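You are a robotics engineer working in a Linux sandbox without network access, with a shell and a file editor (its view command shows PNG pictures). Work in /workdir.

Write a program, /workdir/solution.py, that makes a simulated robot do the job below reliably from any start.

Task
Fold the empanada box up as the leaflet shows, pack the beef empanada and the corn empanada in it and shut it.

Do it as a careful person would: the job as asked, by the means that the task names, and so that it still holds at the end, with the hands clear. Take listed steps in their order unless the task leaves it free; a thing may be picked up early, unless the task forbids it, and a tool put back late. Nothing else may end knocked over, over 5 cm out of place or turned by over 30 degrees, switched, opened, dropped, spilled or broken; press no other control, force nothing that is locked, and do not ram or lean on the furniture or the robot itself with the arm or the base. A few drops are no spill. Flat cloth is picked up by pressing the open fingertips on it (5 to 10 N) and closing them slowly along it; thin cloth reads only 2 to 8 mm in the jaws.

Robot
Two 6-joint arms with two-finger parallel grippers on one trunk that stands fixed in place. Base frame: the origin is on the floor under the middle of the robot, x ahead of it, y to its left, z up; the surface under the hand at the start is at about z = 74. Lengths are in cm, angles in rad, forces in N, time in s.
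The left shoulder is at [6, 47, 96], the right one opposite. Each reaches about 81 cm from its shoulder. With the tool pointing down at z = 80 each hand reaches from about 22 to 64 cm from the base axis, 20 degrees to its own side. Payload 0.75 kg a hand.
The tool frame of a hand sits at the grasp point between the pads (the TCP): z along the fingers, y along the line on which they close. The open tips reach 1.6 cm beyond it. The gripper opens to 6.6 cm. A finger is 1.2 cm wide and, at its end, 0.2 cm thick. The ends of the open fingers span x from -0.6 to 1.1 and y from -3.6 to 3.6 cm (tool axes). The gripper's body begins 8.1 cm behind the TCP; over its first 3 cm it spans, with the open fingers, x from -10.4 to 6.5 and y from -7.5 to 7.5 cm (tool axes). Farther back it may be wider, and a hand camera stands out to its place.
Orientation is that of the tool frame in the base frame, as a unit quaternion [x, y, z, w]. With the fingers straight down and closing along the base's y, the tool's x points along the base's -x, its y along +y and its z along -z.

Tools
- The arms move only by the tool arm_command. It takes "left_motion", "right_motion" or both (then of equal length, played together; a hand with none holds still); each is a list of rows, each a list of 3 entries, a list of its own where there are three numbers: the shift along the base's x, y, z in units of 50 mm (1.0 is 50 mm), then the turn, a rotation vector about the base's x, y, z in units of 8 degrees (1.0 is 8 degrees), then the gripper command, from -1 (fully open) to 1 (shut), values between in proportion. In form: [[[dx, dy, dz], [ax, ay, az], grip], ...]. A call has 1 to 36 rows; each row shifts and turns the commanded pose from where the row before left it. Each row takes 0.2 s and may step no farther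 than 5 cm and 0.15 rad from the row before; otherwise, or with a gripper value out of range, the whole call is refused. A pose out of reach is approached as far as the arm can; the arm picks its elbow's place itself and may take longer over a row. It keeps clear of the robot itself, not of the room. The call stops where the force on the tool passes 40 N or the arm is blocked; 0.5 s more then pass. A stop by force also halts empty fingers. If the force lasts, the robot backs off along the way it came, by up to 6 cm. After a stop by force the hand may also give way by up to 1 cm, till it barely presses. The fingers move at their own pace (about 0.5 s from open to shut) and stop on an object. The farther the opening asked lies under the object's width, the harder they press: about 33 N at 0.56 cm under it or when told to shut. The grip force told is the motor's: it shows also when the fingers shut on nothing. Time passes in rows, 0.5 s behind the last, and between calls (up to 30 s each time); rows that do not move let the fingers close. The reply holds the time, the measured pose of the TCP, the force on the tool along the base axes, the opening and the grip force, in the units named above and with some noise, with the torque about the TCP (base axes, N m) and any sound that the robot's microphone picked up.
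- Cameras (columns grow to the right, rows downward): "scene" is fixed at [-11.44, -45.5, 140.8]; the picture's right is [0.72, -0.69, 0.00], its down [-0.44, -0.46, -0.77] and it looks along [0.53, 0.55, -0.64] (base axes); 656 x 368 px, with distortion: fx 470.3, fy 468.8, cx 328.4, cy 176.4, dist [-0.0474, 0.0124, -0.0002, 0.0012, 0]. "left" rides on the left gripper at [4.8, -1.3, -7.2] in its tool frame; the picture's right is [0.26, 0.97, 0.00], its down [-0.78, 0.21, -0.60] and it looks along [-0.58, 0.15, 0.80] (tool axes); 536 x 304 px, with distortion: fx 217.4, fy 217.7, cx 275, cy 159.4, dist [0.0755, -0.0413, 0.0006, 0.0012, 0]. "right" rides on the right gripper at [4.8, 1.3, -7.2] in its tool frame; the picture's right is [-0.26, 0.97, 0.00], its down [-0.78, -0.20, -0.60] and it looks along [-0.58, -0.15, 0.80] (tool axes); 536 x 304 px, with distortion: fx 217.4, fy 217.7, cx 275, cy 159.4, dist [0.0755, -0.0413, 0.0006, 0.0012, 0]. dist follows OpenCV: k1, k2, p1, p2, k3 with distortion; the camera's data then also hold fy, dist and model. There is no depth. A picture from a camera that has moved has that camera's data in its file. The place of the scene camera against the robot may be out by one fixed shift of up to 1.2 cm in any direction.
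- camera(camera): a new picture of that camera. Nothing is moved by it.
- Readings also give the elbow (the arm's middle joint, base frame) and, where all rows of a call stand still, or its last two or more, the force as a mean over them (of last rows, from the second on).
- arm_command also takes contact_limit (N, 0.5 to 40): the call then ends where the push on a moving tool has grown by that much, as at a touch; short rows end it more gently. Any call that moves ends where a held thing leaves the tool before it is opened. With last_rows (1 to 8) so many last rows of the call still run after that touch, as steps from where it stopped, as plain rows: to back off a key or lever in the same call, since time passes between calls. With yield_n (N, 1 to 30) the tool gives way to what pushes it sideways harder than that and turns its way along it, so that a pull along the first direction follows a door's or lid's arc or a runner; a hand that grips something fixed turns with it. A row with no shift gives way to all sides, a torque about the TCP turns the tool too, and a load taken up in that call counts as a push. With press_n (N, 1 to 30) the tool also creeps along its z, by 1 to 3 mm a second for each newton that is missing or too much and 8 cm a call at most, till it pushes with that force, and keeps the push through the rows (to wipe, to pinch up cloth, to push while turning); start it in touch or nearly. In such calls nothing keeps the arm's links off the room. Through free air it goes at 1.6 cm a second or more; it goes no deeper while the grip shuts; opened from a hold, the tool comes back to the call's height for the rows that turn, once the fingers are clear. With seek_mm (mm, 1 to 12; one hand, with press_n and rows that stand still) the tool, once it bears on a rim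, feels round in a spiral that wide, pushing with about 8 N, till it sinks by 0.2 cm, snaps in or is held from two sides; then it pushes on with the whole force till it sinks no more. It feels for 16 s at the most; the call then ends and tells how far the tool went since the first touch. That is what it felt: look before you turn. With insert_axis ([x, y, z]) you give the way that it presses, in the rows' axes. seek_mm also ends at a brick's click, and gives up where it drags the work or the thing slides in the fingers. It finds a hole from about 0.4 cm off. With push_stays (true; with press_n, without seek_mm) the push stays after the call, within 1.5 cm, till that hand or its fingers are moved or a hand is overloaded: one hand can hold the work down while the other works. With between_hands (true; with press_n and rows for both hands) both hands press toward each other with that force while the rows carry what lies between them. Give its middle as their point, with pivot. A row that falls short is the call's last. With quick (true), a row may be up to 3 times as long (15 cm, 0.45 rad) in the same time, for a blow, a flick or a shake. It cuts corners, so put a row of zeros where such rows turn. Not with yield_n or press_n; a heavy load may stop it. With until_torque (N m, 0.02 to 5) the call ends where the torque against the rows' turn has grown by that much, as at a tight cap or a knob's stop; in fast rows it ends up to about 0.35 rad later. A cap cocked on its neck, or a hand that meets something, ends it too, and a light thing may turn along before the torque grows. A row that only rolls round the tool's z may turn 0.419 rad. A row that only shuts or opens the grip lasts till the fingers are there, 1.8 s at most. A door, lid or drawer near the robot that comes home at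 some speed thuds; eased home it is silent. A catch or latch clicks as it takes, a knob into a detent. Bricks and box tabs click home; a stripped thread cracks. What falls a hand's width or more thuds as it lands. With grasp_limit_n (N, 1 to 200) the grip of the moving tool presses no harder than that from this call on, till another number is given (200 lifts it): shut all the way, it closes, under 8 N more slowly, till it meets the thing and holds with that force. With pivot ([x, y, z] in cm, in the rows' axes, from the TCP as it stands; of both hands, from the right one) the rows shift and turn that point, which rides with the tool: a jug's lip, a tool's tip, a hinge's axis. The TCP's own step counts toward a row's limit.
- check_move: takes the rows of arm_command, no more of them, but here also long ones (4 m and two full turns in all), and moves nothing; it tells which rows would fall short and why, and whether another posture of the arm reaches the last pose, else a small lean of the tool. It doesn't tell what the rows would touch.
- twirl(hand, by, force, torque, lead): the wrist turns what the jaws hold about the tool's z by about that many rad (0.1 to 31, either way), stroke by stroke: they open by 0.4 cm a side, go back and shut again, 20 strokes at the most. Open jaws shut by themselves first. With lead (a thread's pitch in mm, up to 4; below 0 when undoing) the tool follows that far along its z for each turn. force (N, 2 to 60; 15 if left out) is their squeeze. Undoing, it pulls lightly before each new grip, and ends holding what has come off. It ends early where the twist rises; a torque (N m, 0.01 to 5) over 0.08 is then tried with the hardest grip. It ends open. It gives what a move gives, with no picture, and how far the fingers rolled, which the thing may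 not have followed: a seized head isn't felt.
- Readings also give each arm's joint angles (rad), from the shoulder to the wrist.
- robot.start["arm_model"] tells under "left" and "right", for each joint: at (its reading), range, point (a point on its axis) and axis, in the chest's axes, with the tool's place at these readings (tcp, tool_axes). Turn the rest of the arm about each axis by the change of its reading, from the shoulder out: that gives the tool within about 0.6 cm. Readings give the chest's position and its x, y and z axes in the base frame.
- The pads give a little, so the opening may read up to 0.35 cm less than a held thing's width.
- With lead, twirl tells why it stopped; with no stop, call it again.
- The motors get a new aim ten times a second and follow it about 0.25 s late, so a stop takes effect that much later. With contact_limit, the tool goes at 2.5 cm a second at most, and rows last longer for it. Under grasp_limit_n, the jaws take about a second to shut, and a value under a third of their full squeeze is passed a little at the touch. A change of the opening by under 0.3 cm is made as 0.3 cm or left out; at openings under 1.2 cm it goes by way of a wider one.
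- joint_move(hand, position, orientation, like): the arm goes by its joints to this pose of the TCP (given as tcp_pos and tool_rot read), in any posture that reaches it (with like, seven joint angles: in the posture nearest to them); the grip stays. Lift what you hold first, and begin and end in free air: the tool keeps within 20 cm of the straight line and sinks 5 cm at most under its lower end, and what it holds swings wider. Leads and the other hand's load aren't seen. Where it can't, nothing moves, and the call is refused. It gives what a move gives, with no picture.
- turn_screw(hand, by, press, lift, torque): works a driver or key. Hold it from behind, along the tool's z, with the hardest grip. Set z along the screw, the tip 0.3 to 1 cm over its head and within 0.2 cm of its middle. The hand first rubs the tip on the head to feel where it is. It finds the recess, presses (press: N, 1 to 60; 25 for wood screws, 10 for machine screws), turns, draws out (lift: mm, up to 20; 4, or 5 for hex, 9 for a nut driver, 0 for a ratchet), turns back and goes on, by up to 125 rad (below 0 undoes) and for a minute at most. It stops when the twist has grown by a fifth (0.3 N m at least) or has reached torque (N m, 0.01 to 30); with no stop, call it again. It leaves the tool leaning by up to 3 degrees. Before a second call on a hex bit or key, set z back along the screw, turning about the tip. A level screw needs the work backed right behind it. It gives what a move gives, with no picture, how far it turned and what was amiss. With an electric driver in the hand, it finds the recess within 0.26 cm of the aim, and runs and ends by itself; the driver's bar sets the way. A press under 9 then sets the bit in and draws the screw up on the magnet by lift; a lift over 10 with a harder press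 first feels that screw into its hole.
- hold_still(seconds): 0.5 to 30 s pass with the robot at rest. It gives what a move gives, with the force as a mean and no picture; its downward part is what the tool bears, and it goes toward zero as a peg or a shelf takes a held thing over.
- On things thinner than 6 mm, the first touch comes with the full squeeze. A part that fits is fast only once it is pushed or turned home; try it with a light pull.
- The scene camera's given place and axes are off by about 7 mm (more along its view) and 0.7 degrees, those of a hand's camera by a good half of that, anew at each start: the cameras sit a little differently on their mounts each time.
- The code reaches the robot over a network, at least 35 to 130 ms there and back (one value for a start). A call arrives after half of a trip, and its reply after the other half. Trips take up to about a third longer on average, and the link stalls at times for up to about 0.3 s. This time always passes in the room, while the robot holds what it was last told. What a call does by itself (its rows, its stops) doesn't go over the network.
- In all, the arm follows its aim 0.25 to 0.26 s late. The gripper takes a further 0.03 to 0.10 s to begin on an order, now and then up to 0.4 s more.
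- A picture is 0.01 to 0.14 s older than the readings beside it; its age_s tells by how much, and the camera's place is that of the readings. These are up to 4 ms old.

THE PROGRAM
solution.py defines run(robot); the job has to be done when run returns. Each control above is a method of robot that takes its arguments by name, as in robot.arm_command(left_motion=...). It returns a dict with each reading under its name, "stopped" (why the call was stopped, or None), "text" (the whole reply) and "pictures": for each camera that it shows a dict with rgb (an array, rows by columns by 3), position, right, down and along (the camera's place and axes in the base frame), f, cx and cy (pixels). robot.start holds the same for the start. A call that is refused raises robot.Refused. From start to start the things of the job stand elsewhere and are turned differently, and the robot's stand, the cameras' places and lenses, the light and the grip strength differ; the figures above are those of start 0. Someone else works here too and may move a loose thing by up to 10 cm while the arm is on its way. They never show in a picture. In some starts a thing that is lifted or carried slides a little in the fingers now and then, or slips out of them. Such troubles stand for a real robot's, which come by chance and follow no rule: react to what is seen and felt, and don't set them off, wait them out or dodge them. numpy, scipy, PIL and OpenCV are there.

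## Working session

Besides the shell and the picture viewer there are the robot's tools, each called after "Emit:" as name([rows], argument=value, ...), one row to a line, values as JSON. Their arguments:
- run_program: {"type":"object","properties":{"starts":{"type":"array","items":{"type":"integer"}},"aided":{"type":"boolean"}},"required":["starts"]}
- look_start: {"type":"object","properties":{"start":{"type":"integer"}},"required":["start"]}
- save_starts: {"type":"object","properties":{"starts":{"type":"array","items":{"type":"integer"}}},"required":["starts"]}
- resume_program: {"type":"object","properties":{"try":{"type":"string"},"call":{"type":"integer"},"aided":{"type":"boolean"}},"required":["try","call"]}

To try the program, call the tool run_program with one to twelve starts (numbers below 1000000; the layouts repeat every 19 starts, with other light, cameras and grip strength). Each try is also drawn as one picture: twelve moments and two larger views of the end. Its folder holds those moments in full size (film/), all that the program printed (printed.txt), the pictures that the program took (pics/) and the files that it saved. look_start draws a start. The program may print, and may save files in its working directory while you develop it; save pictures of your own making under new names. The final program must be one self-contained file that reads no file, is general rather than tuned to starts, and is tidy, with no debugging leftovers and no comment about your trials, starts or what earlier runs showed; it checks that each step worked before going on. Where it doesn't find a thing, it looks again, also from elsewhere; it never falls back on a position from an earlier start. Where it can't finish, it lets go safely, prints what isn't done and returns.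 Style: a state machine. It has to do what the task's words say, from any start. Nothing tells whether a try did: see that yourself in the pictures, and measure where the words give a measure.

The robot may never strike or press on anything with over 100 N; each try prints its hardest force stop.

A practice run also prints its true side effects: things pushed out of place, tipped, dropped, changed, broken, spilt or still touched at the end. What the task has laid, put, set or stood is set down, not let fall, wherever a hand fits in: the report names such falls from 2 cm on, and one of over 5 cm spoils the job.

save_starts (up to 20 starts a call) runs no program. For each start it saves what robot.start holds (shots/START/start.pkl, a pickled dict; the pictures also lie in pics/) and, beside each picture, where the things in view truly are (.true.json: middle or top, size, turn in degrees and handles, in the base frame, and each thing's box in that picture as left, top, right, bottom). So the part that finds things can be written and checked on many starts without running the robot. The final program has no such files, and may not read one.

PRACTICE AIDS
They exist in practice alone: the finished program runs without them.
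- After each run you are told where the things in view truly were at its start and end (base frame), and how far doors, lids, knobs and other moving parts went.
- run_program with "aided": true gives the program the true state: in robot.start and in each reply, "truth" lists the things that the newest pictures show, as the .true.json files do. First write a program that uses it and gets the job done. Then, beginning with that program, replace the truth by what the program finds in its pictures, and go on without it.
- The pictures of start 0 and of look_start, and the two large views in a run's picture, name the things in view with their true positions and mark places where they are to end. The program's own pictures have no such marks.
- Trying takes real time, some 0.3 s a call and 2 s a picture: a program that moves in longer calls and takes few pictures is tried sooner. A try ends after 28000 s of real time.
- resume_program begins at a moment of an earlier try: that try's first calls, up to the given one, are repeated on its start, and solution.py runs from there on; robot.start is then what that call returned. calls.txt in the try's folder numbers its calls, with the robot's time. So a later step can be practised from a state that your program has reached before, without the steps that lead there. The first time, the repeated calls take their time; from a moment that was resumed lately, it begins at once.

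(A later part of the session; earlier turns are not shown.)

```bash
cd /workdir && cat src/e_plan.py src/f_steps.py
```

```text
# ---------------------------------------------------------------- choosing where the hands go
# Scores are 0 at the limit of what can be done and 1 where it is comfortable.

OTHER = {'left': 'right', 'right': 'left'}
HOLD_FORCE = 26.0


def on_table(pose):
    """Origin and axes of a box at pose (x, y, yaw)."""
    return vec(pose[0], pose[1], TABLE), turn_z(pose[2])


def tool_keys(stops):
    """Tool poses and gaps from stops that each give a point, the tool's axes, its pivot at that point, and the gap."""
    return [(point - R @ pivot, R, gap) for point, R, pivot, gap in stops]


class Poses:
    """Tool poses in the box frame; the last axis runs over the moments of one stroke."""

    def __init__(self, strokes):
        self.p, self.R, self.gap = (vec([[key[k] for key in keys] for keys in strokes]) for k in range(3))
        self.balls = hand_balls(self.p, self.R, self.gap)
        self.above_table = (self.balls[..., 2] - RADII)[..., BODY].min((1, 2))

    def comfort(self, rig, hand, pose, spare=0.0, among=slice(None)):
        """How well an arm reaches each stroke and keeps clear of the room, with the box at `pose`."""
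        origin, axes = on_table(pose)
        q = rig.belief.joints(hand, origin + self.p[among] @ axes.T, axes @ self.R[among], sag=False)
        score = np.minimum((joint_margin(q).min(-1) - 0.02 - spare) / 0.12, self.above_table[among] / 1.5)
        score[(np.abs(np.diff(q, axis=1)) > np.pi).any((1, 2))] = -1
        near = score > 0
        gaps = rig.room.clearance(origin + self.balls[among][near] @ axes.T) - RADII
        score[near] = np.minimum(score[near], (gaps.min((1, 2)) - 0.5) / 2.5)
        return score


class Hold:
    """Fingertips pressed on a spot of the box."""

    force, entry = HOLD_FORCE, 3 * UP

    def __init__(self, spot, R, lean, gap):
        self.spot, self.R, self.lean, self.gap = spot, R, lean, gap
        self.pivot = TIP - 0.5 * EX * np.sign(np.round(R[2, 0], 2))
        self.keys = tool_keys([(spot, R, self.pivot, gap)])


def clear_of(holds, standing):
    balls = Poses([hold.keys for hold in holds]).balls[:, 0]
    free = (cKDTree(standing).query(balls)[0] - RADII).min(1) > 0.7
    return [hold for hold, ok in zip(holds, free) if ok]


def holds_on(panels, standing):
    """Ways to press both open fingertips on these flat panels, clear of the standing ones."""
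    outlines = [OUTLINE[INDEX[name]] for name in panels]
    spots = vec([(x, y, 2 * HALF) for x in np.arange(-9.9, 10, 3.3) for y in np.arange(-15.3, 26, 2.9)])
    holds = []
    for heading in rad(np.arange(0, 360, 30)):
        toward = turn_z(heading) @ EX
        across = np.cross(toward, UP)
        rim = spots[:, None, :2] + vec([a * 4.2 * across + b * 0.9 * toward for a in (1, -1) for b in (1, -1)])[:, :2]
        inside = (np.min([beyond_outline(outline, rim) for outline in outlines], 0) < 0).all(1)
        for lean in (-18, 5, 20, 31, 40):
            R = tool_axes(leaning(toward, lean), -across)
            holds += [Hold(spot, R, lean, OPEN) for spot in spots[inside]]
    return clear_of(holds, standing)


def holds_from_behind(standing):
    """Ways to press the shut fingertips on the floor, reaching in between the back ears."""
    return clear_of([Hold(vec(x, y, 2 * HALF), tool_axes(leaning(turn_z(rad(skew)) @ -EY, lean), closing), lean, 0)
                     for x in (-2, 0, 2) for y in (2, 3.5, 5) for skew in range(-45, 46, 15) for lean in (20, 31, 40)
                     for closing in (turn_z(rad(skew)) @ EX, turn_z(rad(skew)) @ -EX, UP, -UP)], standing)


class Job:
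    """A step done by one hand while the other presses the box on the table.

    A subclass gives `ways` to do it, their `keys` (tool poses) and `load` (the twist on the holding hand), and the
    `outcome`: the angles at which it leaves hinges, of which the `watched` ones are to be looked at afterwards.
    """

    home, outcome, watched, close_looks = vec(39, 25, np.pi), {}, (), True

    def prepare(self, holds):
        self.holds = holds
        self.work = Poses([self.keys(way) for way in self.ways])
        self.hold = Poses([hold.keys for hold in holds])
        gaps = apart(self.hold.balls[:, -1], RADII, self.work.balls.reshape(len(self.ways), -1, 3),
                     np.tile(RADII, self.work.p.shape[1])).T
        spots = vec([hold.spot for hold in holds])
        twist = vec([self.load(way, spots) for way in self.ways])
        self.together = np.minimum((gaps - 1.0) / 3.0, (125 - twist) / 70)
        self.merit = (vec([self.like(way) for way in self.ways])[:, None] - twist / 500
                      - vec([abs(hold.lean) for hold in holds]) / 400)

    def like(self, way):
        return 0.0

    def liking(self, rig, hand):
        """The merit of each way with each hold, less for those that have gone wrong before."""
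        liking = self.merit
        for _, way, hold in (stance for stance in rig.setbacks[type(self), self.name] if stance[0] == hand):
            liking = liking - 0.2 * np.add.outer(vec([other == way for other in self.ways]),
                                                 vec([norm(other.spot - hold.spot) < 1 for other in self.holds]))
        return liking

    def stance(self, rig, pose, least=0.0):
        """The best (score, working hand, way, hold) with the box at `pose`; None if all score under `least`."""
        best = None
        for hand in SIGN:
            work = self.work.comfort(rig, hand, pose)
            for name, arm, way, spot in rig.dead_ends:
                if (name, arm) == (self.name, hand) and way in self.ways and norm((pose - spot) * [1, 1, 15]) < 2.5:
                    work[self.ways.index(way)] = 0
            ways = np.flatnonzero(work > least)
            holds = np.flatnonzero((self.together[ways] > least).any(0))
            if len(holds) == 0:
                continue
            hold = self.hold.comfort(rig, OTHER[hand], pose, 0.06, holds)
            score = np.minimum(np.minimum(work[ways, None], hold), self.together[np.ix_(ways, holds)])
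            liked = np.where(score > least, np.minimum(score, 1) + self.liking(rig, hand)[np.ix_(ways, holds)], -np.inf)
            i, j = np.unravel_index(liked.argmax(), liked.shape)
            if score[i, j] > least and (best is None or liked[i, j] > best[0]):
                best = (liked[i, j], min(score[i, j], 1), hand, self.ways[ways[i]], self.holds[holds[j]])
        return best and best[1:]

    def take_hold(self, rig, holder, hold):
        """Set the holding hand down, and trim its push till the force reads as it should."""
        self.press = -hold.force / 4 * UP
        path = rig.path(holder).to(hold.spot + hold.entry / 5, hold.R)
        rig.play(path.to(hold.spot, push=self.press, rows=4).to(rows=2))
        for share in (0.8, 1.0) if hold.force else ():
            excess = holder.force @ path.axes - share * hold.force * UP
            self.press = self.press + np.clip(excess, -16, 16)
            rig.play(rig.path(holder).to(push=self.press, rows=2).to(rows=2))

    def run(self, rig, hand, way, hold):
        arm, holder, self.taken = rig.arms[hand], rig.arms[OTHER[hand]], hold
        park(rig, arm)
        rig.approach(holder, hold.spot + hold.entry, hold.R, hold.pivot, hold.gap)
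        check_box(rig, holder, self.close_looks)
        self.take_hold(rig, holder, hold)
        rig.approach(arm, *self.hover(way))
        check_box(rig, arm, self.close_looks)
        self.perform(rig, arm, holder, way)
        rig.belief.expect_angles(self.outcome)
        park(rig, arm)
        rig.play(rig.path(holder).to(push=ZERO, rows=2).by(4 * UP))


# ---------------------------------------------------------------- folding

TRAY_FLAT = ('floor', 'front', 'top', 'inner', 'back')
CREASING = 20
LIFTED_FLAP = (1, 32)  # lifting the lid leaves its flap straight or buckled


def with_angle(angles, name, degrees):
    return np.where(np.arange(COUNT) == INDEX[name], rad(degrees), angles)


def with_stand(angles, back, slope):
    """The angles with the back wall at one angle and the lid at a slope against the table."""
    return with_angle(with_angle(angles, 'back', back), 'lid', slope - back)


def lying_flat(angles, names):
    """Those of these panels that lie on the table."""
    return [name for name in names if np.abs(angles[MOVED_BY[INDEX[name]]]).sum() < rad(6)]


class EdgeLift(Job):
    """Carries a flat panel's edge up on a leaning fingertip."""

    PUSH, CARRY, GAP = 9.0, 40, OPEN

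    def __init__(self, name, width, places, leans, skews=(0, -30, 30)):
        i = INDEX[name]
        self.name, self.width, self.hinge, self.out, self.axis = name, width, HINGE[i], OUT[i], AXIS[i]
        self.ways = [(place, skew, side, lean) for place in places for skew in skews for side in (1, -1)
                     for lean in leans]

    def like(self, way):
        return -abs(way[1]) / 150 - way[3] / 150

    def load(self, way, spots):
        return self.PUSH * np.abs((spots - self.hinge) @ self.axis - way[0])

    def tool(self, way):
        """The tool's axes, and the leading corner of its lower fingertip."""
        _, skew, side, lean = way[:4]
        out = turn_z(rad(skew)) @ self.out
        R = tool_axes(leaning(-out, lean), side * out)
        return R, finger(side, self.GAP) - 0.5 * EX * np.sign(np.round(R[:, 0] @ self.out, 3))

    def at(self, way, out, height):
        return self.hinge + way[0] * self.axis + out * self.out + (height - HALF) * UP

    def along(self, degrees):
        return np.cos(rad(degrees)) * self.out + np.sin(rad(degrees)) * UP

    def on(self, way, degrees, radius, under=0.0):
        return self.hinge + way[0] * self.axis + radius * self.along(degrees) - under * self.along(degrees + 90)

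    def hover(self, way):
        R, pivot = self.tool(way)
        return self.at(way, self.width + 0.7, 4.0), R, pivot, self.GAP

    def touch_down(self, rig, arm, way):
        """Set the fingertip on the table outside the edge, and take the table's level from that."""
        landing, arm.felt = self.at(way, self.width + 0.6, 0), ZERO
        path = rig.path(arm).to(landing + 0.7 * UP, *self.tool(way), self.GAP)
        rig.play(path.to(landing, push=-4 * UP, step=0.25).to(rows=1))
        rig.feel_on(arm, -UP, 0)
        arm.felt = arm.felt + rig.miss(arm) * UP

    def lift_edge(self, rig, arm, holder, way):
        """Press on the edge and carry it up far enough to leave a lasting bend."""
        rig.play(rig.path(arm).to(self.at(way, self.width, 0), push=-self.PUSH * self.out - 2 * UP, rows=6),
                 rig.path(holder).to(rows=2).to(push=self.press + (self.PUSH - 5) * self.out, rows=4))
        rig.feel_on(arm, -self.out, 0.12)
        path = rig.path(arm)
        for height in np.concatenate([np.arange(1, 7) * 0.07, np.arange(0.7, rad(self.CARRY) * self.width, 0.35)]):
            degrees = deg(height / self.width)
            path.put(self.on(way, degrees, self.width, HALF), path.R, push=-self.PUSH * self.along(degrees)
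                     + min(self.PUSH / 4, 6 * height - 2) * self.along(degrees + 90))
        rig.play(path)

    def take_edge(self, rig, arm, holder, way, point, R, raised):
        """Lift the edge unless it is `raised`, get a finger under it and grip at `point`."""
        for attempt in range(4):
            self.touch_down(rig, arm, way)
            if attempt or not raised:
                self.lift_edge(rig, arm, holder, way)
                rig.play(rig.path(arm).to(self.on(way, 0.6 * self.CARRY, self.width + 0.6), push=ZERO, rows=4)
                         .to(self.at(way, self.width + 0.9, 0.5), step=1.0),
                         rig.path(holder).to(push=self.press, rows=4))
            path = rig.path(arm).to(self.at(way, self.width + 0.9, 0.5), R, finger(way[2]), push=ZERO)
            path.to(self.at(way, self.width - 0.9, 0.55), rows=3).to(point, pivot=TIP, gap=4.0, rows=3)
            rig.play(path.to(gap=0, rows=4).to(rows=2))
            if arm.holds_card():
                return
            rig.play(rig.path(arm).to(gap=OPEN, rows=2).to(*EdgeLift.hover(self, way)))
        raise Trouble('the edge did not come up')


class SideStart(EdgeLift):
    """Gets a side off the table: lifts the tip of one of its ears, grips that and pulls the side up by it."""

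    PUSH, CARRY, RAISE = 7.0, 45, 42

    def __init__(self, ear, angles):
        super().__init__(ear, WIDTH[INDEX[ear]], (0,), (14, 26), (0, -25, 25))
        self.ways = [(*way, slant) for way in self.ways for slant in (0, 14, 28)]
        self.side = PARENT[INDEX[ear]]
        self.outcome = {NAMES[self.side]: 11, ear: 9}
        panels = ('floor', 'back', 'lid') if 'back' in ear else ('floor', 'front')
        self.prepare(holds_on(panels, standing_points(angles, with_angle(angles, NAMES[self.side], self.RAISE))))

    def like(self, way):
        return super().like(way) - way[4] / 200

    def load(self, way, spots):
        return np.maximum(super().load(way, spots), np.interp(spots @ self.out, (-7, 5, 11, 14), (144, 0, 30, 75)))

    def grip(self, way, raised=0.0):
        """The fingertips' place and the tool's axes on the ear, with the side at this angle."""
        slope, swing = 90 - max(way[3], 33), turn(rad(raised) * AXIS[self.side])
        fingers = -np.cos(rad(way[4])) * self.along(slope) - np.sin(rad(way[4])) * OUT[self.side]
        return (HINGE[self.side] + swing @ (self.on(way, slope, 2.6) - HINGE[self.side]),
                swing @ tool_axes(fingers, -way[2] * self.along(slope + 90)))

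    def flatten(self, way, out, height):
        return self.at(way, out, height) - 0.8 * OUT[self.side], self.tool(way)[0], TIP, 0

    def keys(self, way):
        (R, pivot), (point, axes) = self.tool(way), self.grip(way, 15)
        return tool_keys([(self.at(way, self.width + 1, 0), R, pivot, OPEN),
                          (self.on(way, self.CARRY, self.width), R, pivot, OPEN),
                          *((*self.grip(way, raised), TIP, 3) for raised in np.linspace(0, self.RAISE, 4)),
                          (point - 4.5 * axes[:, 2], axes, TIP, 3), self.flatten(way, 3.7, 0.35)])

    def perform(self, rig, arm, holder, way):
        self.take_edge(rig, arm, holder, way, *self.grip(way), rig.belief.angle(self.name) > 12)
        path = rig.path(arm)
        for raised in (*np.linspace(5, self.RAISE, 7), self.RAISE, self.RAISE, 30, 22, 15):
            point, R = self.grip(way, raised)
            tangent = unit(np.cross(AXIS[self.side], point - HINGE[self.side]))
            path.put(point, R, push=min(4.5, raised / 3) * tangent)
        rig.play(path)
        path = rig.path(arm).to(gap=3.0, push=ZERO, rows=3).by(-4.5 * R[:, 2])
        path.to(*self.flatten(way, 2.8, 5)).to(*self.flatten(way, 3.0, 1.6), step=1.2)
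        rig.play(path.to(*self.flatten(way, 3.7, 0.35), push=-7 * UP, rows=4).to(rows=2))
        rig.wait(CREASING / 2)
        rig.play(rig.path(arm).by(4 * UP, push=ZERO))


class Fold(EdgeLift):
    """Gets a finger under a side that has been started and folds it over, so that it springs back to upright."""
< truncated lines 305-537 >
...p) for stop in stops)

    def pose(self, y, z, lean):
        R = tool_axes(leaning(EY, lean), EX) @ turn_z(rad(self.roll))
        return vec(0, y, z), R, TIP + np.sign(R[1]) * (np.abs(R[1]) > 0.2) * (0.5, 0.2, 0), 0


class FromBehind(Job):
    """One hand backs the front wall; the other's upper finger makes a stroke from behind the lid.

    A stop of the stroke is that fingertip's y and z, the tool's lean and the jaws' gap.
    """

    ways, watched, home, close_looks = (1, -1), ('lid', 'back'), vec(35, 9, 0), False

    def __init__(self, stops, backing):
        self.stops = stops
        self.prepare([Backing(roll, backing) for roll in (0, 180, 45, -45, 90, -90)])

    def load(self, way, spots):
        return np.zeros(len(spots))

    def behind(self, side, y, z, lean, gap=OPEN):
        return vec(0, y, z), tool_axes(leaning(-EY, lean), side * UP), finger(side, gap + 0.4), gap

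    def hover(self, way):
        return self.behind(way, *self.stops[0])

    def keys(self, way):
        return tool_keys(self.behind(way, *stop) for stop in self.stops)

    def stroke(self, path, way, stops, **options):
        for stop in stops:
            path.to(*self.behind(way, *stop), **options)
        return path


class BackWall(FromBehind):
    """Shut fingers go in under the back wall and push it upright; it springs back half way."""

    name, outcome = 'back', {'back': 39, 'lid': 39}
    RAISE = ((10.4, 1.7, 40, 0), (9.3, 2.8, 37, 0), (8.2, 3.6, 35, 0))

    def __init__(self, angles):
        clear = standing_points(angles)[:, 1].max() + 2
        super().__init__(((clear + 1.5, 9, 36, 0), (clear, 1.2, 42, 0), (12.2, 0.9, 42, 0), *self.RAISE),
                         [(-7.6, 3.8, 40)])

    def perform(self, rig, arm, holder, way):
        rig.play(self.stroke(rig.path(arm), way, self.stops[1:3], step=0.9))
        rig.play(self.stroke(rig.path(arm), way, self.RAISE, push=-4 * EY, step=0.4).to(rows=6),
                 rig.path(holder).to(push=3 * EY, rows=4))
        path = self.stroke(rig.path(arm), way, [(13.5, 2.5, 38, 0)], push=ZERO, step=0.6)
        rig.play(path.to(*self.hover(way), step=1.5), rig.path(holder).to(push=ZERO, rows=4))


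class Shut(FromBehind):
    """Strokes the lid over, tucks the flap in with the hand that backed the front wall, and presses the lid home.

    The stroke begins low, so that the back wall is up before the wings pass the ears. It ends with the lower finger
    behind the back wall. The tucking fingers draw back from under the flap while the lid is pressed on them.
    """

    name, outcome = 'shutting', {'back': 88, 'lid': 94, 'flap': 86}
    STROKE = ((13.0, 4.7, 33), (10.6, 4.9, 33), (8.6, 5.5, 33), (6.8, 6.0, 33), (4.5, 6.2, 33), (2.4, 6.0, 33))
    GIVING, PRESSING, LOWER, HOME = (2.1, 6.6, 35), (1.8, 5.9, 25), (1.8, 5.4, 25), (1.4, 4.7, 15)
    READY, TUCKED = (-10.8, 5.3, 24), (-6.0, 5.3, 24)

    def __init__(self, angles):
        clear = max(standing_points(angles)[:, 1].max() + 3, 15)
        super().__init__(((clear, 9, 35), *self.STROKE, self.LOWER, self.HOME),
                         [(-8.0, 2.2, 40), self.READY, self.TUCKED])

    def perform(self, rig, arm, holder, way):
        ready, tucked = self.taken.pose(*self.READY), self.taken.pose(*self.TUCKED)
        rig.play(self.stroke(rig.path(arm), way, self.STROKE, step=0.5))
        rig.play(rig.path(holder).by(-3 * EY).to(*ready, step=1.0))
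        rig.play(rig.path(holder).to(*tucked, push=3 * EY, rows=14),
                 self.stroke(rig.path(arm).to(rows=3), way, [self.GIVING], push=-2 * EY, rows=9))
        rig.play(self.stroke(rig.path(arm), way, [self.PRESSING], push=-2 * EY - 4 * UP, step=0.25))
        rig.play(rig.path(holder).to(*ready, push=ZERO, step=0.4),
                 self.stroke(rig.path(arm), way, [self.LOWER], push=-4 * UP, rows=4))
        rig.play(self.stroke(rig.path(arm), way, [self.HOME], step=0.25))
        rig.wait(CREASING)
        rig.play(rig.path(arm).by(vec(0, 2, 4.5), push=ZERO, rows=8))


class LidLift(EdgeLift):
    """Lifts the lid by the flap's edge and creases it, so that it stands up."""

    PUSH, CARRY, OVER = 5.0, 32, 110
    outcome, watched = {'lid': 52}, ('lid', 'back', 'flap')

    def __init__(self, angles):
        super().__init__('lid', 17.88, (-3.5, 0, 3.5), (22,), (0,))
        self.prepare(holds_on(['floor'], standing_points(angles, with_angle(angles, 'lid', self.OVER))))

    def under(self, way, degrees):
        radius = np.interp(degrees, (self.CARRY, 55, self.OVER), (self.width, 16.2, 15.6))
        lean = np.interp(degrees, (self.CARRY, 55), (22, 40))
        return (self.on(way, degrees, radius, HALF), *self.tool((*way[:3], lean)))

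    def keys(self, way):
        stops = [(self.at(way, self.width + 1, 0), *self.tool(way)),
                 *(self.under(way, degrees) for degrees in (10, 21, 32, 55, 80, self.OVER))]
        R, pivot = stops[-1][1:]
        stops += [(self.on(way, 36, 15.8, HALF) - back * R[:, 2], R, pivot) for back in (0, 6)]
        return tool_keys((*stop, OPEN) for stop in stops)

    def perform(self, rig, arm, holder, way):
        self.touch_down(rig, arm, way)
        self.lift_edge(rig, arm, holder, way)
        path = rig.path(arm)
        for degrees in (36, 40, 45, 50, 55):
            path.to(*self.under(way, degrees), push=-np.interp(degrees, (32, 55), (4, 0)) * self.along(degrees))
        rig.play(path, rig.path(holder).to(push=self.press, rows=4))
        path = rig.path(arm)
        for degrees in np.linspace(60, self.OVER, 11):
            path.to(*self.under(way, degrees))
        rig.play(path)
        rig.wait(CREASING)
        path = rig.path(arm)
        for degrees in np.linspace(self.OVER - 5, 36, 16):
            path.to(self.on(way, degrees, 15.8, HALF))
        rig.play(path.to(rows=3).by(-6 * path.R[:, 2]))


class FrontJob(EdgeLift):
    """Works on the front wall from outside, while the other hand holds the floor from behind."""

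    def __init__(self, name, angles):
        self.front, self.slope = deg(angles[INDEX['front']]), deg(angles[MOVED_BY[INDEX['inner']]].sum())
        self.flat = bool(self.front < 12 and self.slope < 50)
        width, lean, self.GAP = (5.02, 22, OPEN) if self.flat else (3.8, 38, 0)
        super().__init__('top', width, (0,), (lean,), (0,))
        self.name = name
        lid = 0.85 * deg(angles[INDEX['lid']])  # a raised lid gives way
        self.prepare(holds_from_behind(standing_points(with_angle(angles, 'lid', lid))))

    def load(self, way, spots):
        return np.maximum(super().load(way, spots), 10 + 14 * spots[:, 1])

    def axes(self, way, lean):
        return tool_axes(leaning(EY, lean), way[2] * self.out)


class TopCrease(FrontJob):
    """Creases the top of the front wall.

    The inner wall is gripped and drawn up till it is in line with the front wall. The pads then take hold across the
    inner wall's crease and keep that flat, so that twisting them bends the other one.
    A stop is the front wall's angle and the inner wall's slope.
    """

    PUSH, CARRY = 11.0, 50
    IN_LINE, LOOSE = (70, 70), (16, 92)
    TWIST, SLIDING, BEARING = (IN_LINE, (66, 102), (2, 126)), 1.8, 2.0
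    outcome, watched = {'front': 20, 'top': 68, 'inner': 8}, ('front', 'top', 'inner')

    def __init__(self, angles):
        super().__init__('top', angles)

    def first(self):
        return self.front, np.clip(self.slope, 57, 100)

    def grip(self, way, stop, depth=0.0):
        """The fingertips' place and the tool's axes; at depth 1 the pads cover the inner wall's crease."""
        front, slope = stop
        reach = (1 - depth) * (0.7 * self.along(front) + 1.9 * self.along(slope)) + depth * 0.05 * self.along(slope)
        return HINGE[INDEX['front']] + WIDTH[INDEX['front']] * self.along(front) + reach, self.axes(way, 90 - slope)

    def astride(self, way, above=0.0):
        """The open fingers on both sides of an inner wall that is up already."""
        point, R = self.grip(way, self.first())
        return point - above * R[:, 2], R, TIP, OPEN

    def leave(self, way):
        point, R = self.grip(way, self.LOOSE)
        return point - 4 * R[:, 2], R, TIP, 3.0

    def keys(self, way):
        return tool_keys([(self.at(way, self.width + 1, 0), *self.tool(way), self.GAP),
                          self.hover(way) if self.flat else self.astride(way, 4), (*self.astride(way)[:3], 4),
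                          (*self.grip(way, self.IN_LINE), TIP, 2),
                          *((*self.grip(way, stop, 1), TIP, 2) for stop in self.TWIST), self.leave(way)])

    def lead(self, rig, arm, way, stops, depth, push=0.0):
        path = rig.path(arm)
        for start, end in zip(stops, stops[1:]):
            for stop in np.linspace(start, end, 2 + int(np.abs(vec(end) - start).max() / 6))[1:]:
                path.put(*self.grip(way, stop, depth), TIP, push=push * self.along(stop[0] + 90))
        return path

    def deepen(self, rig, arm, way):
        """Get the pads over the one crease but not the other; as the arm gives way, their depth is checked."""
        point, R = self.grip(way, self.TWIST[0], 1)
        aim, radius = point, point - HINGE[INDEX['front']]
        for _ in range(3):
            path = rig.path(arm).to(gap=self.SLIDING, rows=3).to(aim, R, step=0.5)
            rig.play(path.to(rows=1).to(gap=0, rows=4).to(rows=2))
            too_high = norm((radius + aim - point + rig.miss(arm))[1:]) - norm(radius)
            if not arm.holds_card():
                raise Trouble('the top of the wall is not in the fingers')
            if abs(too_high) < 0.17:
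                break
            aim = aim - too_high * unit(radius)

    def perform(self, rig, arm, holder, way):
        point, R = self.grip(way, self.first())
        if self.flat:
            self.take_edge(rig, arm, holder, way, point, R, self.slope > 15)
        else:
            self.touch_down(rig, arm, way)
            path = rig.path(arm).by(9 * UP, push=ZERO).to(*self.astride(way, 4)).to(*self.astride(way), step=1.2)
            rig.play(path.to(point, step=0.6).to(gap=0, rows=5).to(rows=2))
        if not arm.holds_card():
            raise Trouble('the inner wall is not in the fingers')
        rig.play(self.lead(rig, arm, way, (self.first(), self.IN_LINE, self.TWIST[0]), 0, self.BEARING), holding=True)
        self.deepen(rig, arm, way)
        rig.play(self.lead(rig, arm, way, self.TWIST, 1), holding=True)
        rig.wait(CREASING)
        path = self.lead(rig, arm, way, (self.TWIST[-1], self.LOOSE), 1).to(gap=3.0, rows=4)
        rig.play(path.to(*self.leave(way), step=1.2))


class TopRecrease(TopCrease):
    """The same for a wall that is curled already: it is drawn back first, and gripped anew where it rests."""

    TWIST, SLIDING, BEARING = ((36, 72), (30, 102), (2, 126)), 4.5, 0.0

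    def first(self):
        return 15, 90

    def astride(self, way, above=0.0):
        edge = HINGE[INDEX['front']] + 4.85 * self.along(self.front) + 4.7 * self.along(self.slope)
        return vec(0, max(edge[1], -11) - 2.2, edge[2] - 2 + above), self.axes(way, 0), TIP, OPEN


class FrontRoll(FrontJob):
    """Raises the front wall, curls the inner wall over the ears and pinches it till its tabs click home."""

    SPRUNG = {'front': 48, 'top': 66, 'inner': 30}
    LATCHED = {'front': 89, 'top': 84, 'inner': 96, 'side+': 89, 'side-': 89, 'front ear+': 90, 'front ear-': 90}
    watched = ('front', 'top', 'inner')
    # the outer fingertip's way: how far inside the front crease and how high, and the tool's lean
    RISE = ((-6.2, 0.3, 38), (-3.8, 0.4, 38), (-3.3, 1.9, 38), (-2.0, 3.1, 40), (-0.1, 3.4, 42))
    # the inner wall's slopes; it is let up in between, so that the ears slip back against the front wall
    CURL = ((148, 160, 168, 175), (165, 158, 158), (168, 176, 182), (170, 162, 162), (172, 180, 186), (192, 200),
            (208, 218, 228, 236, 242))
    PINCH, SHUT_WALL = vec(0, -7.3, 0.55), (0.7, 1.1)

    def __init__(self, angles):
        self.rise = self.RISE[2 * int(angles[INDEX['front']] > rad(36)):]
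        super().__init__('front', angles)

    def stop(self, way, inside, height, lean):
        return vec(0, HINGE[INDEX['front'], 1] + inside, height), self.axes(way, lean), finger(way[2]), OPEN

    def astride(self, way):
        """Where the open fingers are ready to go down on both sides of the inner wall."""
        point, R, pivot, gap = self.stop(way, *self.rise[0])
        return point - 5.5 * R[:, 2], R, pivot, gap

    def curl(self, way, slope):
        """The inner fingertip near the inner wall's edge, with that wall at a slope and the outer tip on the front."""
        radius, lean = np.interp(slope, (200, 245), (3.5, 3.9)), np.interp(slope, (150, 180, 220), (42, 21, 0))
        tip = vec(0, -6.97, 4.68) + radius * self.along(slope) + HALF * self.along(slope - 90)
        gap = (tip[1] + 7.85) / np.cos(rad(lean))
        return tip, self.axes(way, lean), finger(-way[2], gap), gap

    def keys(self, way):
        return tool_keys([(self.at(way, self.width + 0.6, 0), *self.tool(way), 0), self.astride(way),
                          *(self.stop(way, *stop) for stop in self.rise[::2]), self.curl(way, 245)])

    def perform(self, rig, arm, holder, way):
        clicks = rig.clicks
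        self.touch_down(rig, arm, way)
        rig.belief.expect_angles(self.SPRUNG)
        path = rig.path(arm).to(*self.astride(way)[:3], push=ZERO, step=1.5).to(gap=OPEN, rows=3)
        for stop in self.rise:
            point, R, pivot, gap = self.stop(way, *stop)
            push = 3.5 * unit(np.cross(self.axis, point - HINGE[INDEX['front']])) * (stop != self.rise[0])
            path.to(point, R, pivot, gap, push, step=0.7, rows=3)
        rig.play(path)
        for slopes in self.CURL:
            path = rig.path(arm)
            for slope in slopes:
                point, R, pivot, gap = self.curl(way, slope)
                push = vec(0, np.interp(slope, (160, 190), (3.5, 1.5)),
                           -np.interp(slope, (160, 185, 200, 246), (0, 3, 7, 3)))
                path.to(point, R, pivot, gap, push, rows=3)
            rig.play(path)
        rig.play(rig.path(arm).to(vec(0, -7.9, self.PINCH[2]), pivot=finger(way[2], 3.3), gap=3.3, push=EY, rows=5))
        for lean in (0, 4, -5) * 4:
            rig.play(rig.path(arm).to(self.PINCH, self.axes(way, lean), TIP, 0, rows=4).to(rows=2))
            if rig.clicks > clicks or arm.holds_card():
                break
        pinched = self.SHUT_WALL[0] < arm.opening < self.SHUT_WALL[1]
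        rig.play(rig.path(arm).to(self.PINCH + 0.4 * UP, self.axes(way, 0), gap=3.0, push=ZERO, rows=3))
        if pinched or rig.clicks > clicks:
            rig.belief.expect_angles(self.LATCHED, 0.5)
            self.watched = ['front']
        rig.play(rig.path(arm).to(vec(0, -8.3, 1.2), pivot=finger(way[2]), gap=OPEN, rows=4).by(6 * UP, step=1.5))
```

```bash
cd /workdir && cat src/j_main.py src/g_look.py
```

```text
# ---------------------------------------------------------------- the job, state by state

class GiveUp(Exception):
    """A step has failed too often."""


class OutOfReach(Trouble):
    """There is no place for the box at which the hands can do a step."""


def let_go(rig):
    """Take the load off both hands, open them, and draw them back out of the box."""
    for arm in sorted(rig.arms.values(), key=lambda arm: arm.push[2], reverse=True):
        gap = min(max(arm.gap, arm.opening + 2.0), OPEN) if arm.opening > 0.08 else arm.gap
        for way in (-arm.aim()[1][:, 2], UP) if norm(arm.aim()[0] - PARKED[arm.hand]) > 3 else ():
            try:
                rig.play(Path(arm).to(gap=gap, push=ZERO, rows=3).by(6 * way, step=1.0))
                break
            except Trouble:
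                continue
    rig.squeeze = FULL_SQUEEZE
    for _ in range(2):
        for arm in rig.arms.values():
            try:
                park(rig, arm)
            except Trouble:
                continue


class Packer:
    """The state machine. Each state does one piece of work, or finds that none is left, and names the next state."""

    WORK = {'survey': 'find the box', 'sides': 'fold up the sides', 'ears': 'fold in the ears',
            'front': 'lock the front wall', 'lid': 'lift the lid', 'wings': 'fold the wings',
            'flap': 'fold the flap', 'back': 'raise the back wall', 'pack': 'pack the empanadas',
            'shut': 'shut the box'}
    MOST_TRIES, MOST_TROUBLES, GOOD_ENOUGH = 5, 8, 0.55

    def __init__(self, robot):
        self.rig, self.state = Rig(robot), 'survey'
        self.tries, self.troubles, self.started = Counter(), Counter(), set()
        self.doubtful, self.other_shape, self.packed = None, {}, []

    def run(self):
        while self.state != 'done':
            try:
                self.state = self.step()
            except (Trouble, GiveUp, self.rig.robot.Refused) as trouble:
                print(f'{self.state}: {trouble}')
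                let_go(self.rig)
                self.troubles[self.state] += 1
                if isinstance(trouble, GiveUp) or self.troubles[self.state] >= self.MOST_TROUBLES:
                    left = list(self.WORK)[list(self.WORK).index(self.state):]
                    print('Not done:', ', '.join(self.WORK[state] for state in left))
                    return
                self.doubtful = (self.doubtful or []) if self.state != 'survey' else None
                self.rig.wary = not isinstance(trouble, Moved)
        park(self.rig, *self.rig.arms.values())
        print('The box is folded, packed and shut.')

    def step(self):
        self.look_again()
        return getattr(self, self.state)()

    def look_again(self):
        """Look at the box, if anything has happened to it; if it is lost, the last step may have ended otherwise."""
        if self.doubtful is None:
            return
        belief, before = self.rig.belief, self.rig.belief.pose
        try:
            inspect(self.rig, self.doubtful)
        except Lost:
            shape, self.other_shape = self.other_shape, {name: belief.angle(name) for name in self.other_shape}
            belief.expect_angles(shape)
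            raise
        self.rig.wary |= norm(belief.pose - before) > 1.5
        self.doubtful, self.other_shape = None, {}

    def short_of(self, name, degrees):
        """Whether a hinge is still short of an angle; a little less will do after each try."""
        return self.rig.belief.angle(name) < degrees - 3 * self.tries[name]

    def choose(self, jobs, also, needed):
        """The job that is easiest now, with its stance; first moves the box if none is easy enough."""
        rig = self.rig

        def best(pose, least=0.0):
            options = [(*stance, job) for job in jobs for stance in [job.stance(rig, pose, least)] if stance]
            return max(options, default=(0,),
                       key=lambda option: option[0] - 0.2 * len(rig.setbacks[type(option[-1]), option[-1].name]))

        def suits(pose, least):
            score = best(pose, least)[0]
            return min(score, 0.5 + 0.5 * (also.stance(rig, pose) or (0,))[0]) if score and also else score

        for _ in range(4):
            score = best(rig.belief.pose)[0]
            move = score < self.GOOD_ENOUGH and plan_move(rig, suits, score + 0.15 * (score > 0), jobs[0].home)
            if not move:
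                break
            self.doubtful = []
            move_box(rig, *move)
            self.look_again()
        score, *stance = best(rig.belief.pose)
        if score <= needed:
            raise OutOfReach(f'the hands cannot get at the {jobs[0].name}')
        return stance

    def do(self, *jobs, also=None, needed=0.0):
        *stance, job = self.choose(jobs, also, needed)
        if self.tries[job.name] >= self.MOST_TRIES:
            raise GiveUp(f'the {job.name} does not come right')
        before, self.other_shape = {name: self.rig.belief.angle(name) for name in job.outcome}, job.outcome
        try:
            job.run(self.rig, *stance)
        except NoWay:
            self.rig.dead_ends.append((job.name, *stance[:2], self.rig.belief.pose))
            raise
        except Trouble as trouble:
            self.rig.setbacks[type(job), job.name] += [] if isinstance(trouble, Moved) else [stance]
            raise
        finally:
            self.doubtful = job.watched
        self.tries[job.name] += 1
        self.rig.setbacks[type(job), job.name].append(stance)  # should it be needed again, this way has not done it
        self.troubles.clear()
        self.rig.wary, self.other_shape = True, before
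        self.look_again()
        return job

    def survey(self):
        survey(self.rig)
        return 'sides'

    def sides(self):
        angles = self.rig.belief.angles
        jobs = [Fold('side' + end, angles) for end in '+-' if end in self.started and self.short_of('side' + end, 77)]
        jobs += [SideStart(ear + end, angles) for end in '+-' if end not in self.started
                 for ear in ('back ear', 'front ear')]
        if not jobs:
            self.tries -= Counter({name: self.MOST_TRIES for name in NAMES if 'ear' in name})
            return 'ears'
        job = self.do(*jobs)
        if isinstance(job, SideStart):
            self.started.add(job.name[-1])
        elif self.rig.belief.angle(job.name) < 20:
            self.started.remove(job.name[-1])
        return 'sides'

    def ears(self):
        jobs = [Ear(ear + end, self.rig.belief.angles) for ear, least in (('front ear', 62), ('back ear', 81))
                for end in '+-' if self.short_of(ear + end, least)]
        if not jobs:
            return 'front'
        self.do(*jobs)
        return 'ears'

    def front(self):
        belief = self.rig.belief
        front, curl = belief.angle('front'), belief.angle('top') + belief.angle('inner')
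        if front > 80 and curl > 160:
            belief.expect_angles(FrontRoll.LATCHED, 0.5)
            return 'lid'
        creased = 'top' in self.started and front + curl > (125 if front > 40 else 70)
        job = (FrontRoll if creased else TopRecrease if curl > 60 else TopCrease)(belief.angles)
        try:
            self.do(job, needed=0.0 if self.lid_is_up() else 0.2)
            self.started = self.started - {'top'} if creased else self.started | {'top'}
        except OutOfReach:
            if self.lid() == 'wings':  # with its lid up the box is shorter and can go nearer to the other hand
                raise
        return 'front'

    def lid_is_up(self):
        return self.rig.belief.angle('back') + self.rig.belief.angle('lid') > 30

    def lid(self):
        if self.lid_is_up():
            return 'wings'
        self.do(LidLift(self.rig.belief.angles))
        return 'lid'

    def wings(self):
        jobs = [(WingTwist if self.rig.belief.angle(name) < 55 else WingPinch)(name, self.rig.belief.angles)
                for name in ('wing+', 'wing-') if self.short_of(name, 90)]
        if not jobs:
            return 'flap'
        self.do(*jobs)
        return 'wings'

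    def flap(self):
        self.do(FlapTwist(self.rig.belief.angles))
        return 'flap' if self.short_of('back', 12) else 'back'

    def back(self):
        self.do(BackWall(self.rig.belief.angles))
        return 'back' if self.short_of('back', 30) else 'pack'

    def loose_pastry(self):
        """An empanada that is not in the tray yet."""
        rig = self.rig
        board = [] if rig.room.board is None else [rig.room.board]
        for spot in (*board, *LOOKOUTS['right'], rig.belief.pose - (0, 12, 0)):
            view = look_down(rig, rig.right, spot)
            if board:
                pose, score = locate_board(rig.belief, [view], board[0], (12, 12, 0.5))
                rig.room.board = pose if score > 0.55 else rig.room.board
            for pose in find_pastries(rig, view):
                if not in_tray(rig, pose):
                    return pose
        raise Trouble('no empanada was found')

    def pack(self):
        rig = self.rig
        if self.tries['empanada'] or self.troubles['pack']:
            view = look_down(rig, rig.right, rig.belief.pose)
            self.packed = [pose for pose in find_pastries(rig, view) if in_tray(rig, pose)]
        good = [pose for pose in self.packed if well_packed(rig, pose)]
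        if len(good) == 2:
            return 'shut'
        askew = [pose for pose in self.packed if not well_packed(rig, pose)]
        pastry = askew[0] if askew else self.loose_pastry()
        taken = [np.sign(rig.on_box(vec(*pose[:2], TABLE))[0]) for pose in good + askew[1:]]
        job = Pack(rig, pastry, [half for half in (1, -1) if half not in taken])
        if askew and not job.stance(rig, rig.belief.pose):
            if len(self.packed) == 2:
                return 'shut'
            job = Pack(rig, self.loose_pastry(), [-np.sign(rig.on_box(vec(*pastry[:2], TABLE))[0])])
        self.do(job, also=Shut(rig.belief.angles))
        return 'pack'

    def shut(self):
        self.do(Shut(self.rig.belief.angles))
        back, lid = self.rig.belief.angle('back'), self.rig.belief.angle('lid')
        return 'done' if back > 76 and back + lid > 173 else 'shut'


def run(robot):
    Packer(robot).run()


# ---------------------------------------------------------------- finding things

def pose_grid(centre, spans, steps):
    axes = [c + step * np.arange(-int(span / step), int(span / step) + 1)
            for c, span, step in zip(centre, spans, steps)]
    return np.stack(np.meshgrid(*axes, indexing='ij'), -1)


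def placed(poses, points):
    """Points of a thing's own frame in the base frame, for each of its poses (x, y, yaw) on the table."""
    c, s = np.cos(poses[..., 2:]), np.sin(poses[..., 2:])
    x, y, z = points.T
    return np.stack([poses[..., :1] + c * x - s * y, poses[..., 1:2] + s * x + c * y, TABLE + z + 0 * c], -1)


def ring(half, count=9):
    """Points along the four sides of a rectangle."""
    shares = np.linspace(-1, 1, count)
    return vec([[x * half[0], y * half[1], 0] for s in (1, -1) for k in shares for x, y in ((s, k), (k, s))])


def locate(belief, views, inside, outside, material, centre, spans):
    """The pose at which the points `inside` show a thing's material and those `outside` the table, and a score."""
    def scores(poses, blur):
        total = 0
        for view in views:
            own = getattr(view, material)
            for points, image in ((inside, own - view.table), (outside, view.table - own)):
                pixels, depth = view.project(placed(poses, points), *belief.camera(view))
                values = view.sample(cv2.GaussianBlur(image, (0, 0), blur), pixels)
                total = total + (np.nan_to_num(values) * (depth > 3)).mean(1) / 2
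        return total

    steps = vec(2, 2, 0.1)
    for blur in (4, 2, 1):
        poses = pose_grid(centre, spans, steps).reshape(-1, 3)
        found = np.concatenate([scores(part, blur) for part in np.array_split(poses, 1 + len(poses) // 8000)])
        centre, spans, steps = poses[found.argmax()], 1.4 * steps, steps / 3
    return centre, found.max()


def locate_box(belief, view, centre, spans):
    frames, eye = panel_frames(belief.angles), belief.camera(view)[1]
    inside = card_points(belief.angles)[0][len(EDGE_POINT[::2]):][::3]
    rim = (apply(frames[0][EDGE_PANEL], EDGE_POINT) + frames[1][EDGE_PANEL])[::3] * [1, 1, 0]
    outside = np.concatenate([rim + 1.6 * way for way in (EX, -EX, EY, -EY)])
    origin, axes = on_table(centre)
    for above in (outside + 40 * UP, np.tile((eye - origin) @ axes, (len(outside), 1))):
        covered = [first_panel(frames, a, (p - a)[None])[0][0] >= 0 for a, p in zip(above, outside)]
        outside = outside[~np.array(covered)]
    return locate(belief, [view], inside, outside[::len(outside) // 70 + 1], 'pale', centre, spans)


def locate_board(belief, views, centre=(42, -18, 0), spans=(22, 30, 1.6)):
    inside = np.concatenate([ring(BOARD_HALF - 0.8, 6), ring(BOARD_HALF - 3.5, 3)]) + 0.8 * UP
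    return locate(belief, views, inside, ring(BOARD_HALF + 1.5, 7), 'wood', centre, spans)


def locate_leaflet(belief, views, centre=(62, 15, 0), spans=(18, 36, 0.8)):
    up = unit(vec(LEAFLET_DEEP, 0, LEAFLET_HIGH))
    foot = np.outer(np.linspace(-1, 1, 13), EY) * (LEAFLET_HALF - 1)
    ends = vec([s * (LEAFLET_HALF - 1) * EY + k * up for s in (1, -1) for k in (2, 4, 6, 9)])
    inside = np.concatenate([foot + 1.0 * up, ends, foot[::3] + 12 * up, foot[::3] + 24 * up])
    return locate(belief, views, inside, np.concatenate([foot - 1.2 * EX, ends * [1, 1.12, 1]]), 'pale', centre, spans)


def locate_table(belief, views):
    """The convex outline of the table top, as far as it shows."""
    cells = pose_grid((45, 15), (35, 75), (1, 1))
    points = np.concatenate([cells, np.full(cells.shape[:2] + (1,), TABLE)], -1)
    green = np.zeros(cells.shape[:2], np.uint8)
    for view in views:
        pixels, depth = view.project(points, *belief.camera(view))
        shown = (np.nan_to_num(view.sample(view.table, pixels)) > 0.7) & (depth > 3)
        green |= cv2.morphologyEx(shown.astype(np.uint8), cv2.MORPH_OPEN, np.ones((3, 3)))
    _, labels, stats, _ = cv2.connectedComponentsWithStats(green)
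    large = np.flatnonzero(stats[1:, cv2.CC_STAT_AREA] > 0.2 * stats[1:, cv2.CC_STAT_AREA].max(initial=0)) + 1
    if len(large) == 0:
        return None
    return cv2.convexHull(cells[np.isin(labels, large)].astype(np.float32))[:, 0].astype(float)


def match_box(belief, view, guess=None):
    """Fit the box model to a view, from the believed pose or from a guess; absorbs a good fit and tells so."""
    R, t, jacobian, before = belief.prediction(view)
    start = None
    if guess is not None:
        (axes, eye), (origin, turned) = belief.camera(view), on_table(guess)
        start = np.concatenate([(eye - origin) @ turned - t, rotvec(turned.T @ axes @ R.T), np.zeros(COUNT)])
    fit = fit_box(view, R, t, belief.angles, before, start)
    if fit is None:
        return False
    change, after, view.marks = fit
    matched, shown = view.marks.matched.sum(), (~view.marks.hidden).sum()
    good = matched >= max(20, 0.6 * shown) and change @ np.linalg.solve(before, change) < 60
    if good:
        belief.absorb(jacobian, before, change, after)
    return good


def find_box(belief, views, centre, spans):
    """Search the views for the box round a pose; the belief with the box there, or None if the model fits nowhere."""
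    halves = [vec(0, 0, 0), vec(0, 0, np.pi)] if spans[2] > 1.5 else [ZERO]
    guesses = [(*locate_box(belief, view, centre + half, spans), view) for view in views for half in halves]
    for pose, _, view in sorted(guesses, key=lambda guess: -guess[1]):
        trial = copy.deepcopy(belief)
        trial.expect_box(*pose, 3, 0.12)
        if match_box(trial, view) and view.marks.matched.sum() > 45:
            return trial
    return None


def resemblance(view, R, t, angles):
    """How well the box with these hinge angles explains a view from R, t (box frame), by its area and its edges."""
    covered = np.zeros(view.pale.shape, np.uint8)
    for outline, axes, shift in zip(OUTLINE, *panel_frames(angles)):
        pixels = view.project(np.insert(outline, 2, HALF, 1) @ axes.T + shift, R, t)[0]
        cv2.fillConvexPoly(covered, (8 * pixels).round().astype(np.int32), 1, shift=3)
    area = (view.pale * view.backdrop - view.table)[covered > 0].sum() * (norm(t) / view.focal[0])**2
    marks = Marks(view, R, t, angles)
    if len(marks.kind) == 0:
        return 0.6 * area
    marks.search(4)
    edges = marks.weight * np.exp(-(marks.offset / 3)**2) - 0.25 * ~marks.hidden
    return 0.6 * area + edges[marks.kind != CREASE].sum() * min(1, 40 / norm(t))


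def scan_hinges(belief, views, names):
    """Try these hinges at all angles; they stay as expected unless the views clearly speak for others."""
    cameras = []
    for view in views:
        R, t, _, covariance = belief.prediction(view)
        fit = fit_box(view, R, t, belief.angles, covariance)
        if fit is not None:
            cameras.append((view, turn(fit[0][3:6]) @ R, t + fit[0][:3], fit[0][6:]))
    expected = angles = belief.angles

    def score(option):
        return (sum(resemblance(view, R, t, option + change) for view, R, t, change in cameras)
                - np.interp(deg(np.abs(option - expected)), (0, 8, 25, 125), (0, 0.6, 4, 6)).sum())

    for name in names * min(len(names), 2):
        options = [with_angle(angles, name, a) for a in range(0, 126, 3 if name in ('back', 'lid') else 6)]
        if name == 'back':
            slope = deg(angles[INDEX['back']] + angles[INDEX['lid']])
            options += [with_stand(angles, a, slope) for a in range(0, 93, 4)]
        angles = max([angles] + options, key=score)
    belief.expect_angles({name: deg(angles[INDEX[name]]) for name in names})


def explain(belief, views, names):
    """The belief after scanning these hinges and fitting the box to the views; None if it fits none."""
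    best, most = None, -np.inf
    for guess in [{'flap': angle} for angle in LIFTED_FLAP] if 'flap' in names else [{}]:
        trial = copy.deepcopy(belief)
        trial.expect_angles(guess)
        scan_hinges(trial, views, names)
        if sum(view.marks.matched.sum() for view in views if match_box(trial, view)) > 40:
            score = sum(resemblance(view, *trial.camera_on_box(view), trial.angles) for view in views)
            best, most = (trial, score) if score > most else (best, most)
    return best


# ---------------------------------------------------------------- looking

CAMERA_PLACE = vec(4.8, 0, -7.2)
PARKED = {'left': vec(27, 42, 100), 'right': vec(27, -38, 100)}
LOOKOUTS = {'left': ((38, 22), (46, 36), (36, 6)), 'right': ((42, -20), (48, -8), (34, -30))}
ANYWHERE = vec(40, 20, 0), (20, 28, np.pi / 2)


class Moved(Trouble):
    """A thing is not where it was."""


class Lost(Trouble):
    """No view shows the box in the shape that it is thought to have."""


def parked(hand):
    return PARKED[hand], tool_axes(-UP, turn_z(SIGN[hand] * 0.4) @ EY)


def park(rig, *arms):
    for arm in arms:
        if norm(arm.aim()[0] - PARKED[arm.hand]) > 3:
            rig.travel(arm, *parked(arm.hand))


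def viewpoints(rig, arm, target, distances, aims=(43,)):
    """Reachable tool poses, with their joint angles, from which a hand's camera sees a point so far off the fingers."""
    eyes = vec([CAMERA_PLACE + distance * turn_y(-rad(aim)) @ UP for distance in distances for aim in aims])
    R = vec([tool_axes(leaning(toward, lean), np.cross(UP, toward))
             for toward in turn_z(rad(np.arange(0, 360, 20))) @ EX for lean in (-30, -15, 0, 15, 30)])
    p, R = np.concatenate([target - R @ eye for eye in eyes]), np.concatenate([R] * len(eyes))
    q = rig.belief.joints(arm.hand, p, R, sag=False)
    clear = (rig.clearance(hand_balls(p, R, OPEN)) - RADII).min(1)
    good = (joint_margin(q) > 0.1) & (clear > 4) & (np.abs(q[:, 3]) < 1.3) & (q[:, 4] > 0.5) & (p[:, 2] > TABLE + 11)
    return p[good], R[good], q[good]


def look_with(rig, arm, picture=None):
    view = rig.view(arm.hand, picture)
    if arm.opening > OPEN - 0.1:
        arm.view, arm.mounted = view, arm.mounted or rig.belief.calibrate_mount(view)
    return view


def look_from_best(rig, arm, p, R, costs):
    """A view from the cheapest of these tool poses that the hand can get to."""
    park(rig, rig.arms[OTHER[arm.hand]])
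    for k in np.argsort(costs)[:5]:
        try:
            rig.travel(arm, p[k], R[k])
            return look_with(rig, arm)
        except NoWay:
            continue
    raise NoWay(f'the {arm.hand} hand has no place to look from')


def look_down(rig, arm, spot):
    """A view of a spot of the table by a hand's camera, as steeply from above as the arm can."""
    p, R, q = viewpoints(rig, arm, vec(*spot[:2], TABLE + 2), (30,), (24,))
    return look_from_best(rig, arm, p, R, norm(q - arm.q, axis=1) / 8 + R[:, 2] @ turn_y(-rad(24)) @ UP)


def doubt(rig, arm, p, R, names):
    """How uncertain the box's place and these hinges would be after a look from this tool pose."""
    view, (origin, axes) = arm.view, on_table(rig.belief.pose)
    eye, aim = p + R @ view.mount[1], R @ view.mount[0]
    marks = Marks(view, axes.T @ aim, (eye - origin) @ axes, rig.belief.angles)
    if len(marks.kind) == 0:
        return np.inf
    covered = view.sample(cv2.dilate(view.covered.astype(np.float32), np.ones((25, 25))), marks.pixels)
    backed = (marks.kind != OUTLINE_EDGE) | rig.room.bare_table(eye, view.rays(marks.pixels, aim))
    jacobian = marks.jacobian[backed & (covered == 0)] / 4
    watched = np.isin(NAMES, names)
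    prior = np.concatenate([[0.8] * 3, [0.02] * 3, np.where(watched, 0.4, 0.04)])
    spread = np.sqrt(np.diag(np.linalg.inv(jacobian.T @ jacobian + np.diag(prior**-2))))
    return 3 * spread[:3].sum() + deg(spread[6:][watched]).sum() + 100 / (10 + len(jacobian))


def look_at_hinges(rig, names, earlier):
    """A view that shows the box and these hinges well, from another side than the earlier views."""
    origin, axes = on_table(rig.belief.pose)
    points, panels = card_points(rig.belief.angles)
    shown = np.isin(panels, [INDEX[name] for name in names or ['floor']])
    target, choices = origin + axes @ (0.7 * points[shown].mean(0) + 0.3 * points.mean(0)), []
    for arm in rig.arms.values():
        p, R, q = viewpoints(rig, arm, target, (30,), (22, 43))
        costs = vec([doubt(rig, arm, *pose, names) for pose in zip(p, R)]) + norm(q - arm.q, axis=1) / 2
        for view in earlier:
            costs += np.maximum(20 - norm(p + R @ CAMERA_PLACE - view.t, axis=1), 0)
        choices.append((costs.min(initial=np.inf) + (arm is rig.right), arm, p, R, costs))
    return look_from_best(rig, *min(choices, key=lambda choice: choice[0])[1:])


def inspect(rig, names=()):
    """Bring the box's pose and these hinges up to date; what is not as expected is looked at again."""
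    belief, names, views = rig.belief, list(names), []
    belief.loosen_box(0.8, 0.04)
    for look in range(4):
        views.append(look_at_hinges(rig, names, views))
        if look % 2 == 0:
            views.append(rig.view('scene'))
        found = explain(belief, views, names)
        if found is None:
            moved = find_box(belief, views[-2:], *((belief.pose, (14, 14, 0.7)) if look < 2 else ANYWHERE))
            if moved is not None:
                belief.expect_box(*moved.pose, 0.8, 0.04)
                found = explain(belief, views, names)
        if found is not None and (look > 0 or np.abs(found.angles - belief.angles).max() < rad(9)):
            belief.take_over(found)
            return
    raise Lost('the box was not found')


def check_box(rig, arm, close_look=True):
    """See that the box is still there just before a hand touches it, and refine its pose by that hand's camera."""
    before, amiss = rig.belief.pose, False
    rig.belief.loosen_box(0.4, 0.02)
    for camera in (arm.hand, 'scene') if close_look else ['scene']:
        view = rig.view(camera)
        if not match_box(rig.belief, view):
            amiss |= view.marks is not None and (~view.marks.hidden).sum() > 35
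        elif norm((rig.belief.pose - before) * [1, 1, 15]) > 2.0:
            raise Moved('the box has shifted')
        elif view.marks.matched.sum() > 27:
            return
    if amiss and rig.wary:
        raise Moved('the box is not where it was')


def calibrate(rig, arm, count):
    """Look at the box in several different postures, which tells the arm's errors; returns the views."""
    origin, axes = on_table(rig.belief.pose)
    middle = origin + 6 * axes[:, 1]
    nearer = middle + 9 * axes[:, 1] * np.sign((shoulder(arm.hand) - middle) @ axes[:, 1])
    p, R, q = map(np.concatenate, zip(*(viewpoints(rig, arm, spot, (27, 34)) for spot in (middle, nearer))))
    views, tried, weights = [], [arm.q], vec(1, 1, 1, 1.5, 1.5, 0.6)
    while len(views) < count and len(tried) <= count + 3 and len(q):
        view = look_from_best(rig, arm, p, R, -cdist(q * weights, vec(tried) * weights).min(1))
        tried.append(arm.q)
        if match_box(rig.belief, view) or match_box(
                rig.belief, view, locate_box(rig.belief, view, rig.belief.pose, (7, 7, 0.25))[0]):
            views.append(view)
    return views


def map_room(rig, views):
    board, board_score = locate_board(rig.belief, views)
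    leaflet, leaflet_score = locate_leaflet(rig.belief, views)
    rig.room.board = board if board_score > 0.5 else None
    rig.room.leaflet = leaflet if leaflet_score > 0.5 else None
    rig.room.table = locate_table(rig.belief, views)


def survey(rig):
    """Find the table, the box, the board and the leaflet, and learn the arms' and cameras' errors."""
    pictures = rig.robot.start['pictures']
    views = [rig.view('scene', pictures['scene'])]
    views += [look_with(rig, arm, pictures[arm.hand]) for arm in rig.arms.values()]
    for arm in rig.arms.values():
        rig.jump(arm, inverse(arm.hand, *parked(arm.hand)))
    views.append(rig.view('scene'))
    map_room(rig, views)
    found = find_box(rig.belief, [view for view in views if view.camera != 'right'], *ANYWHERE)
    for spot in LOOKOUTS['left']:
        if found is None:
            views.append(look_down(rig, rig.left, spot))
            found = find_box(rig.belief, views[-1:], *ANYWHERE)
    if found is None:
        raise Trouble('the box was not found')
    rig.belief.take_over(found)
    for view in views:
        match_box(rig.belief, view)
    map_room(rig, views)
    views += calibrate(rig, rig.left, 4) + calibrate(rig, rig.right, 4)
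    for spot in LOOKOUTS['right']:
        views.append(look_down(rig, rig.right, spot))
        map_room(rig, views)
        if rig.room.board is not None:
            break
```

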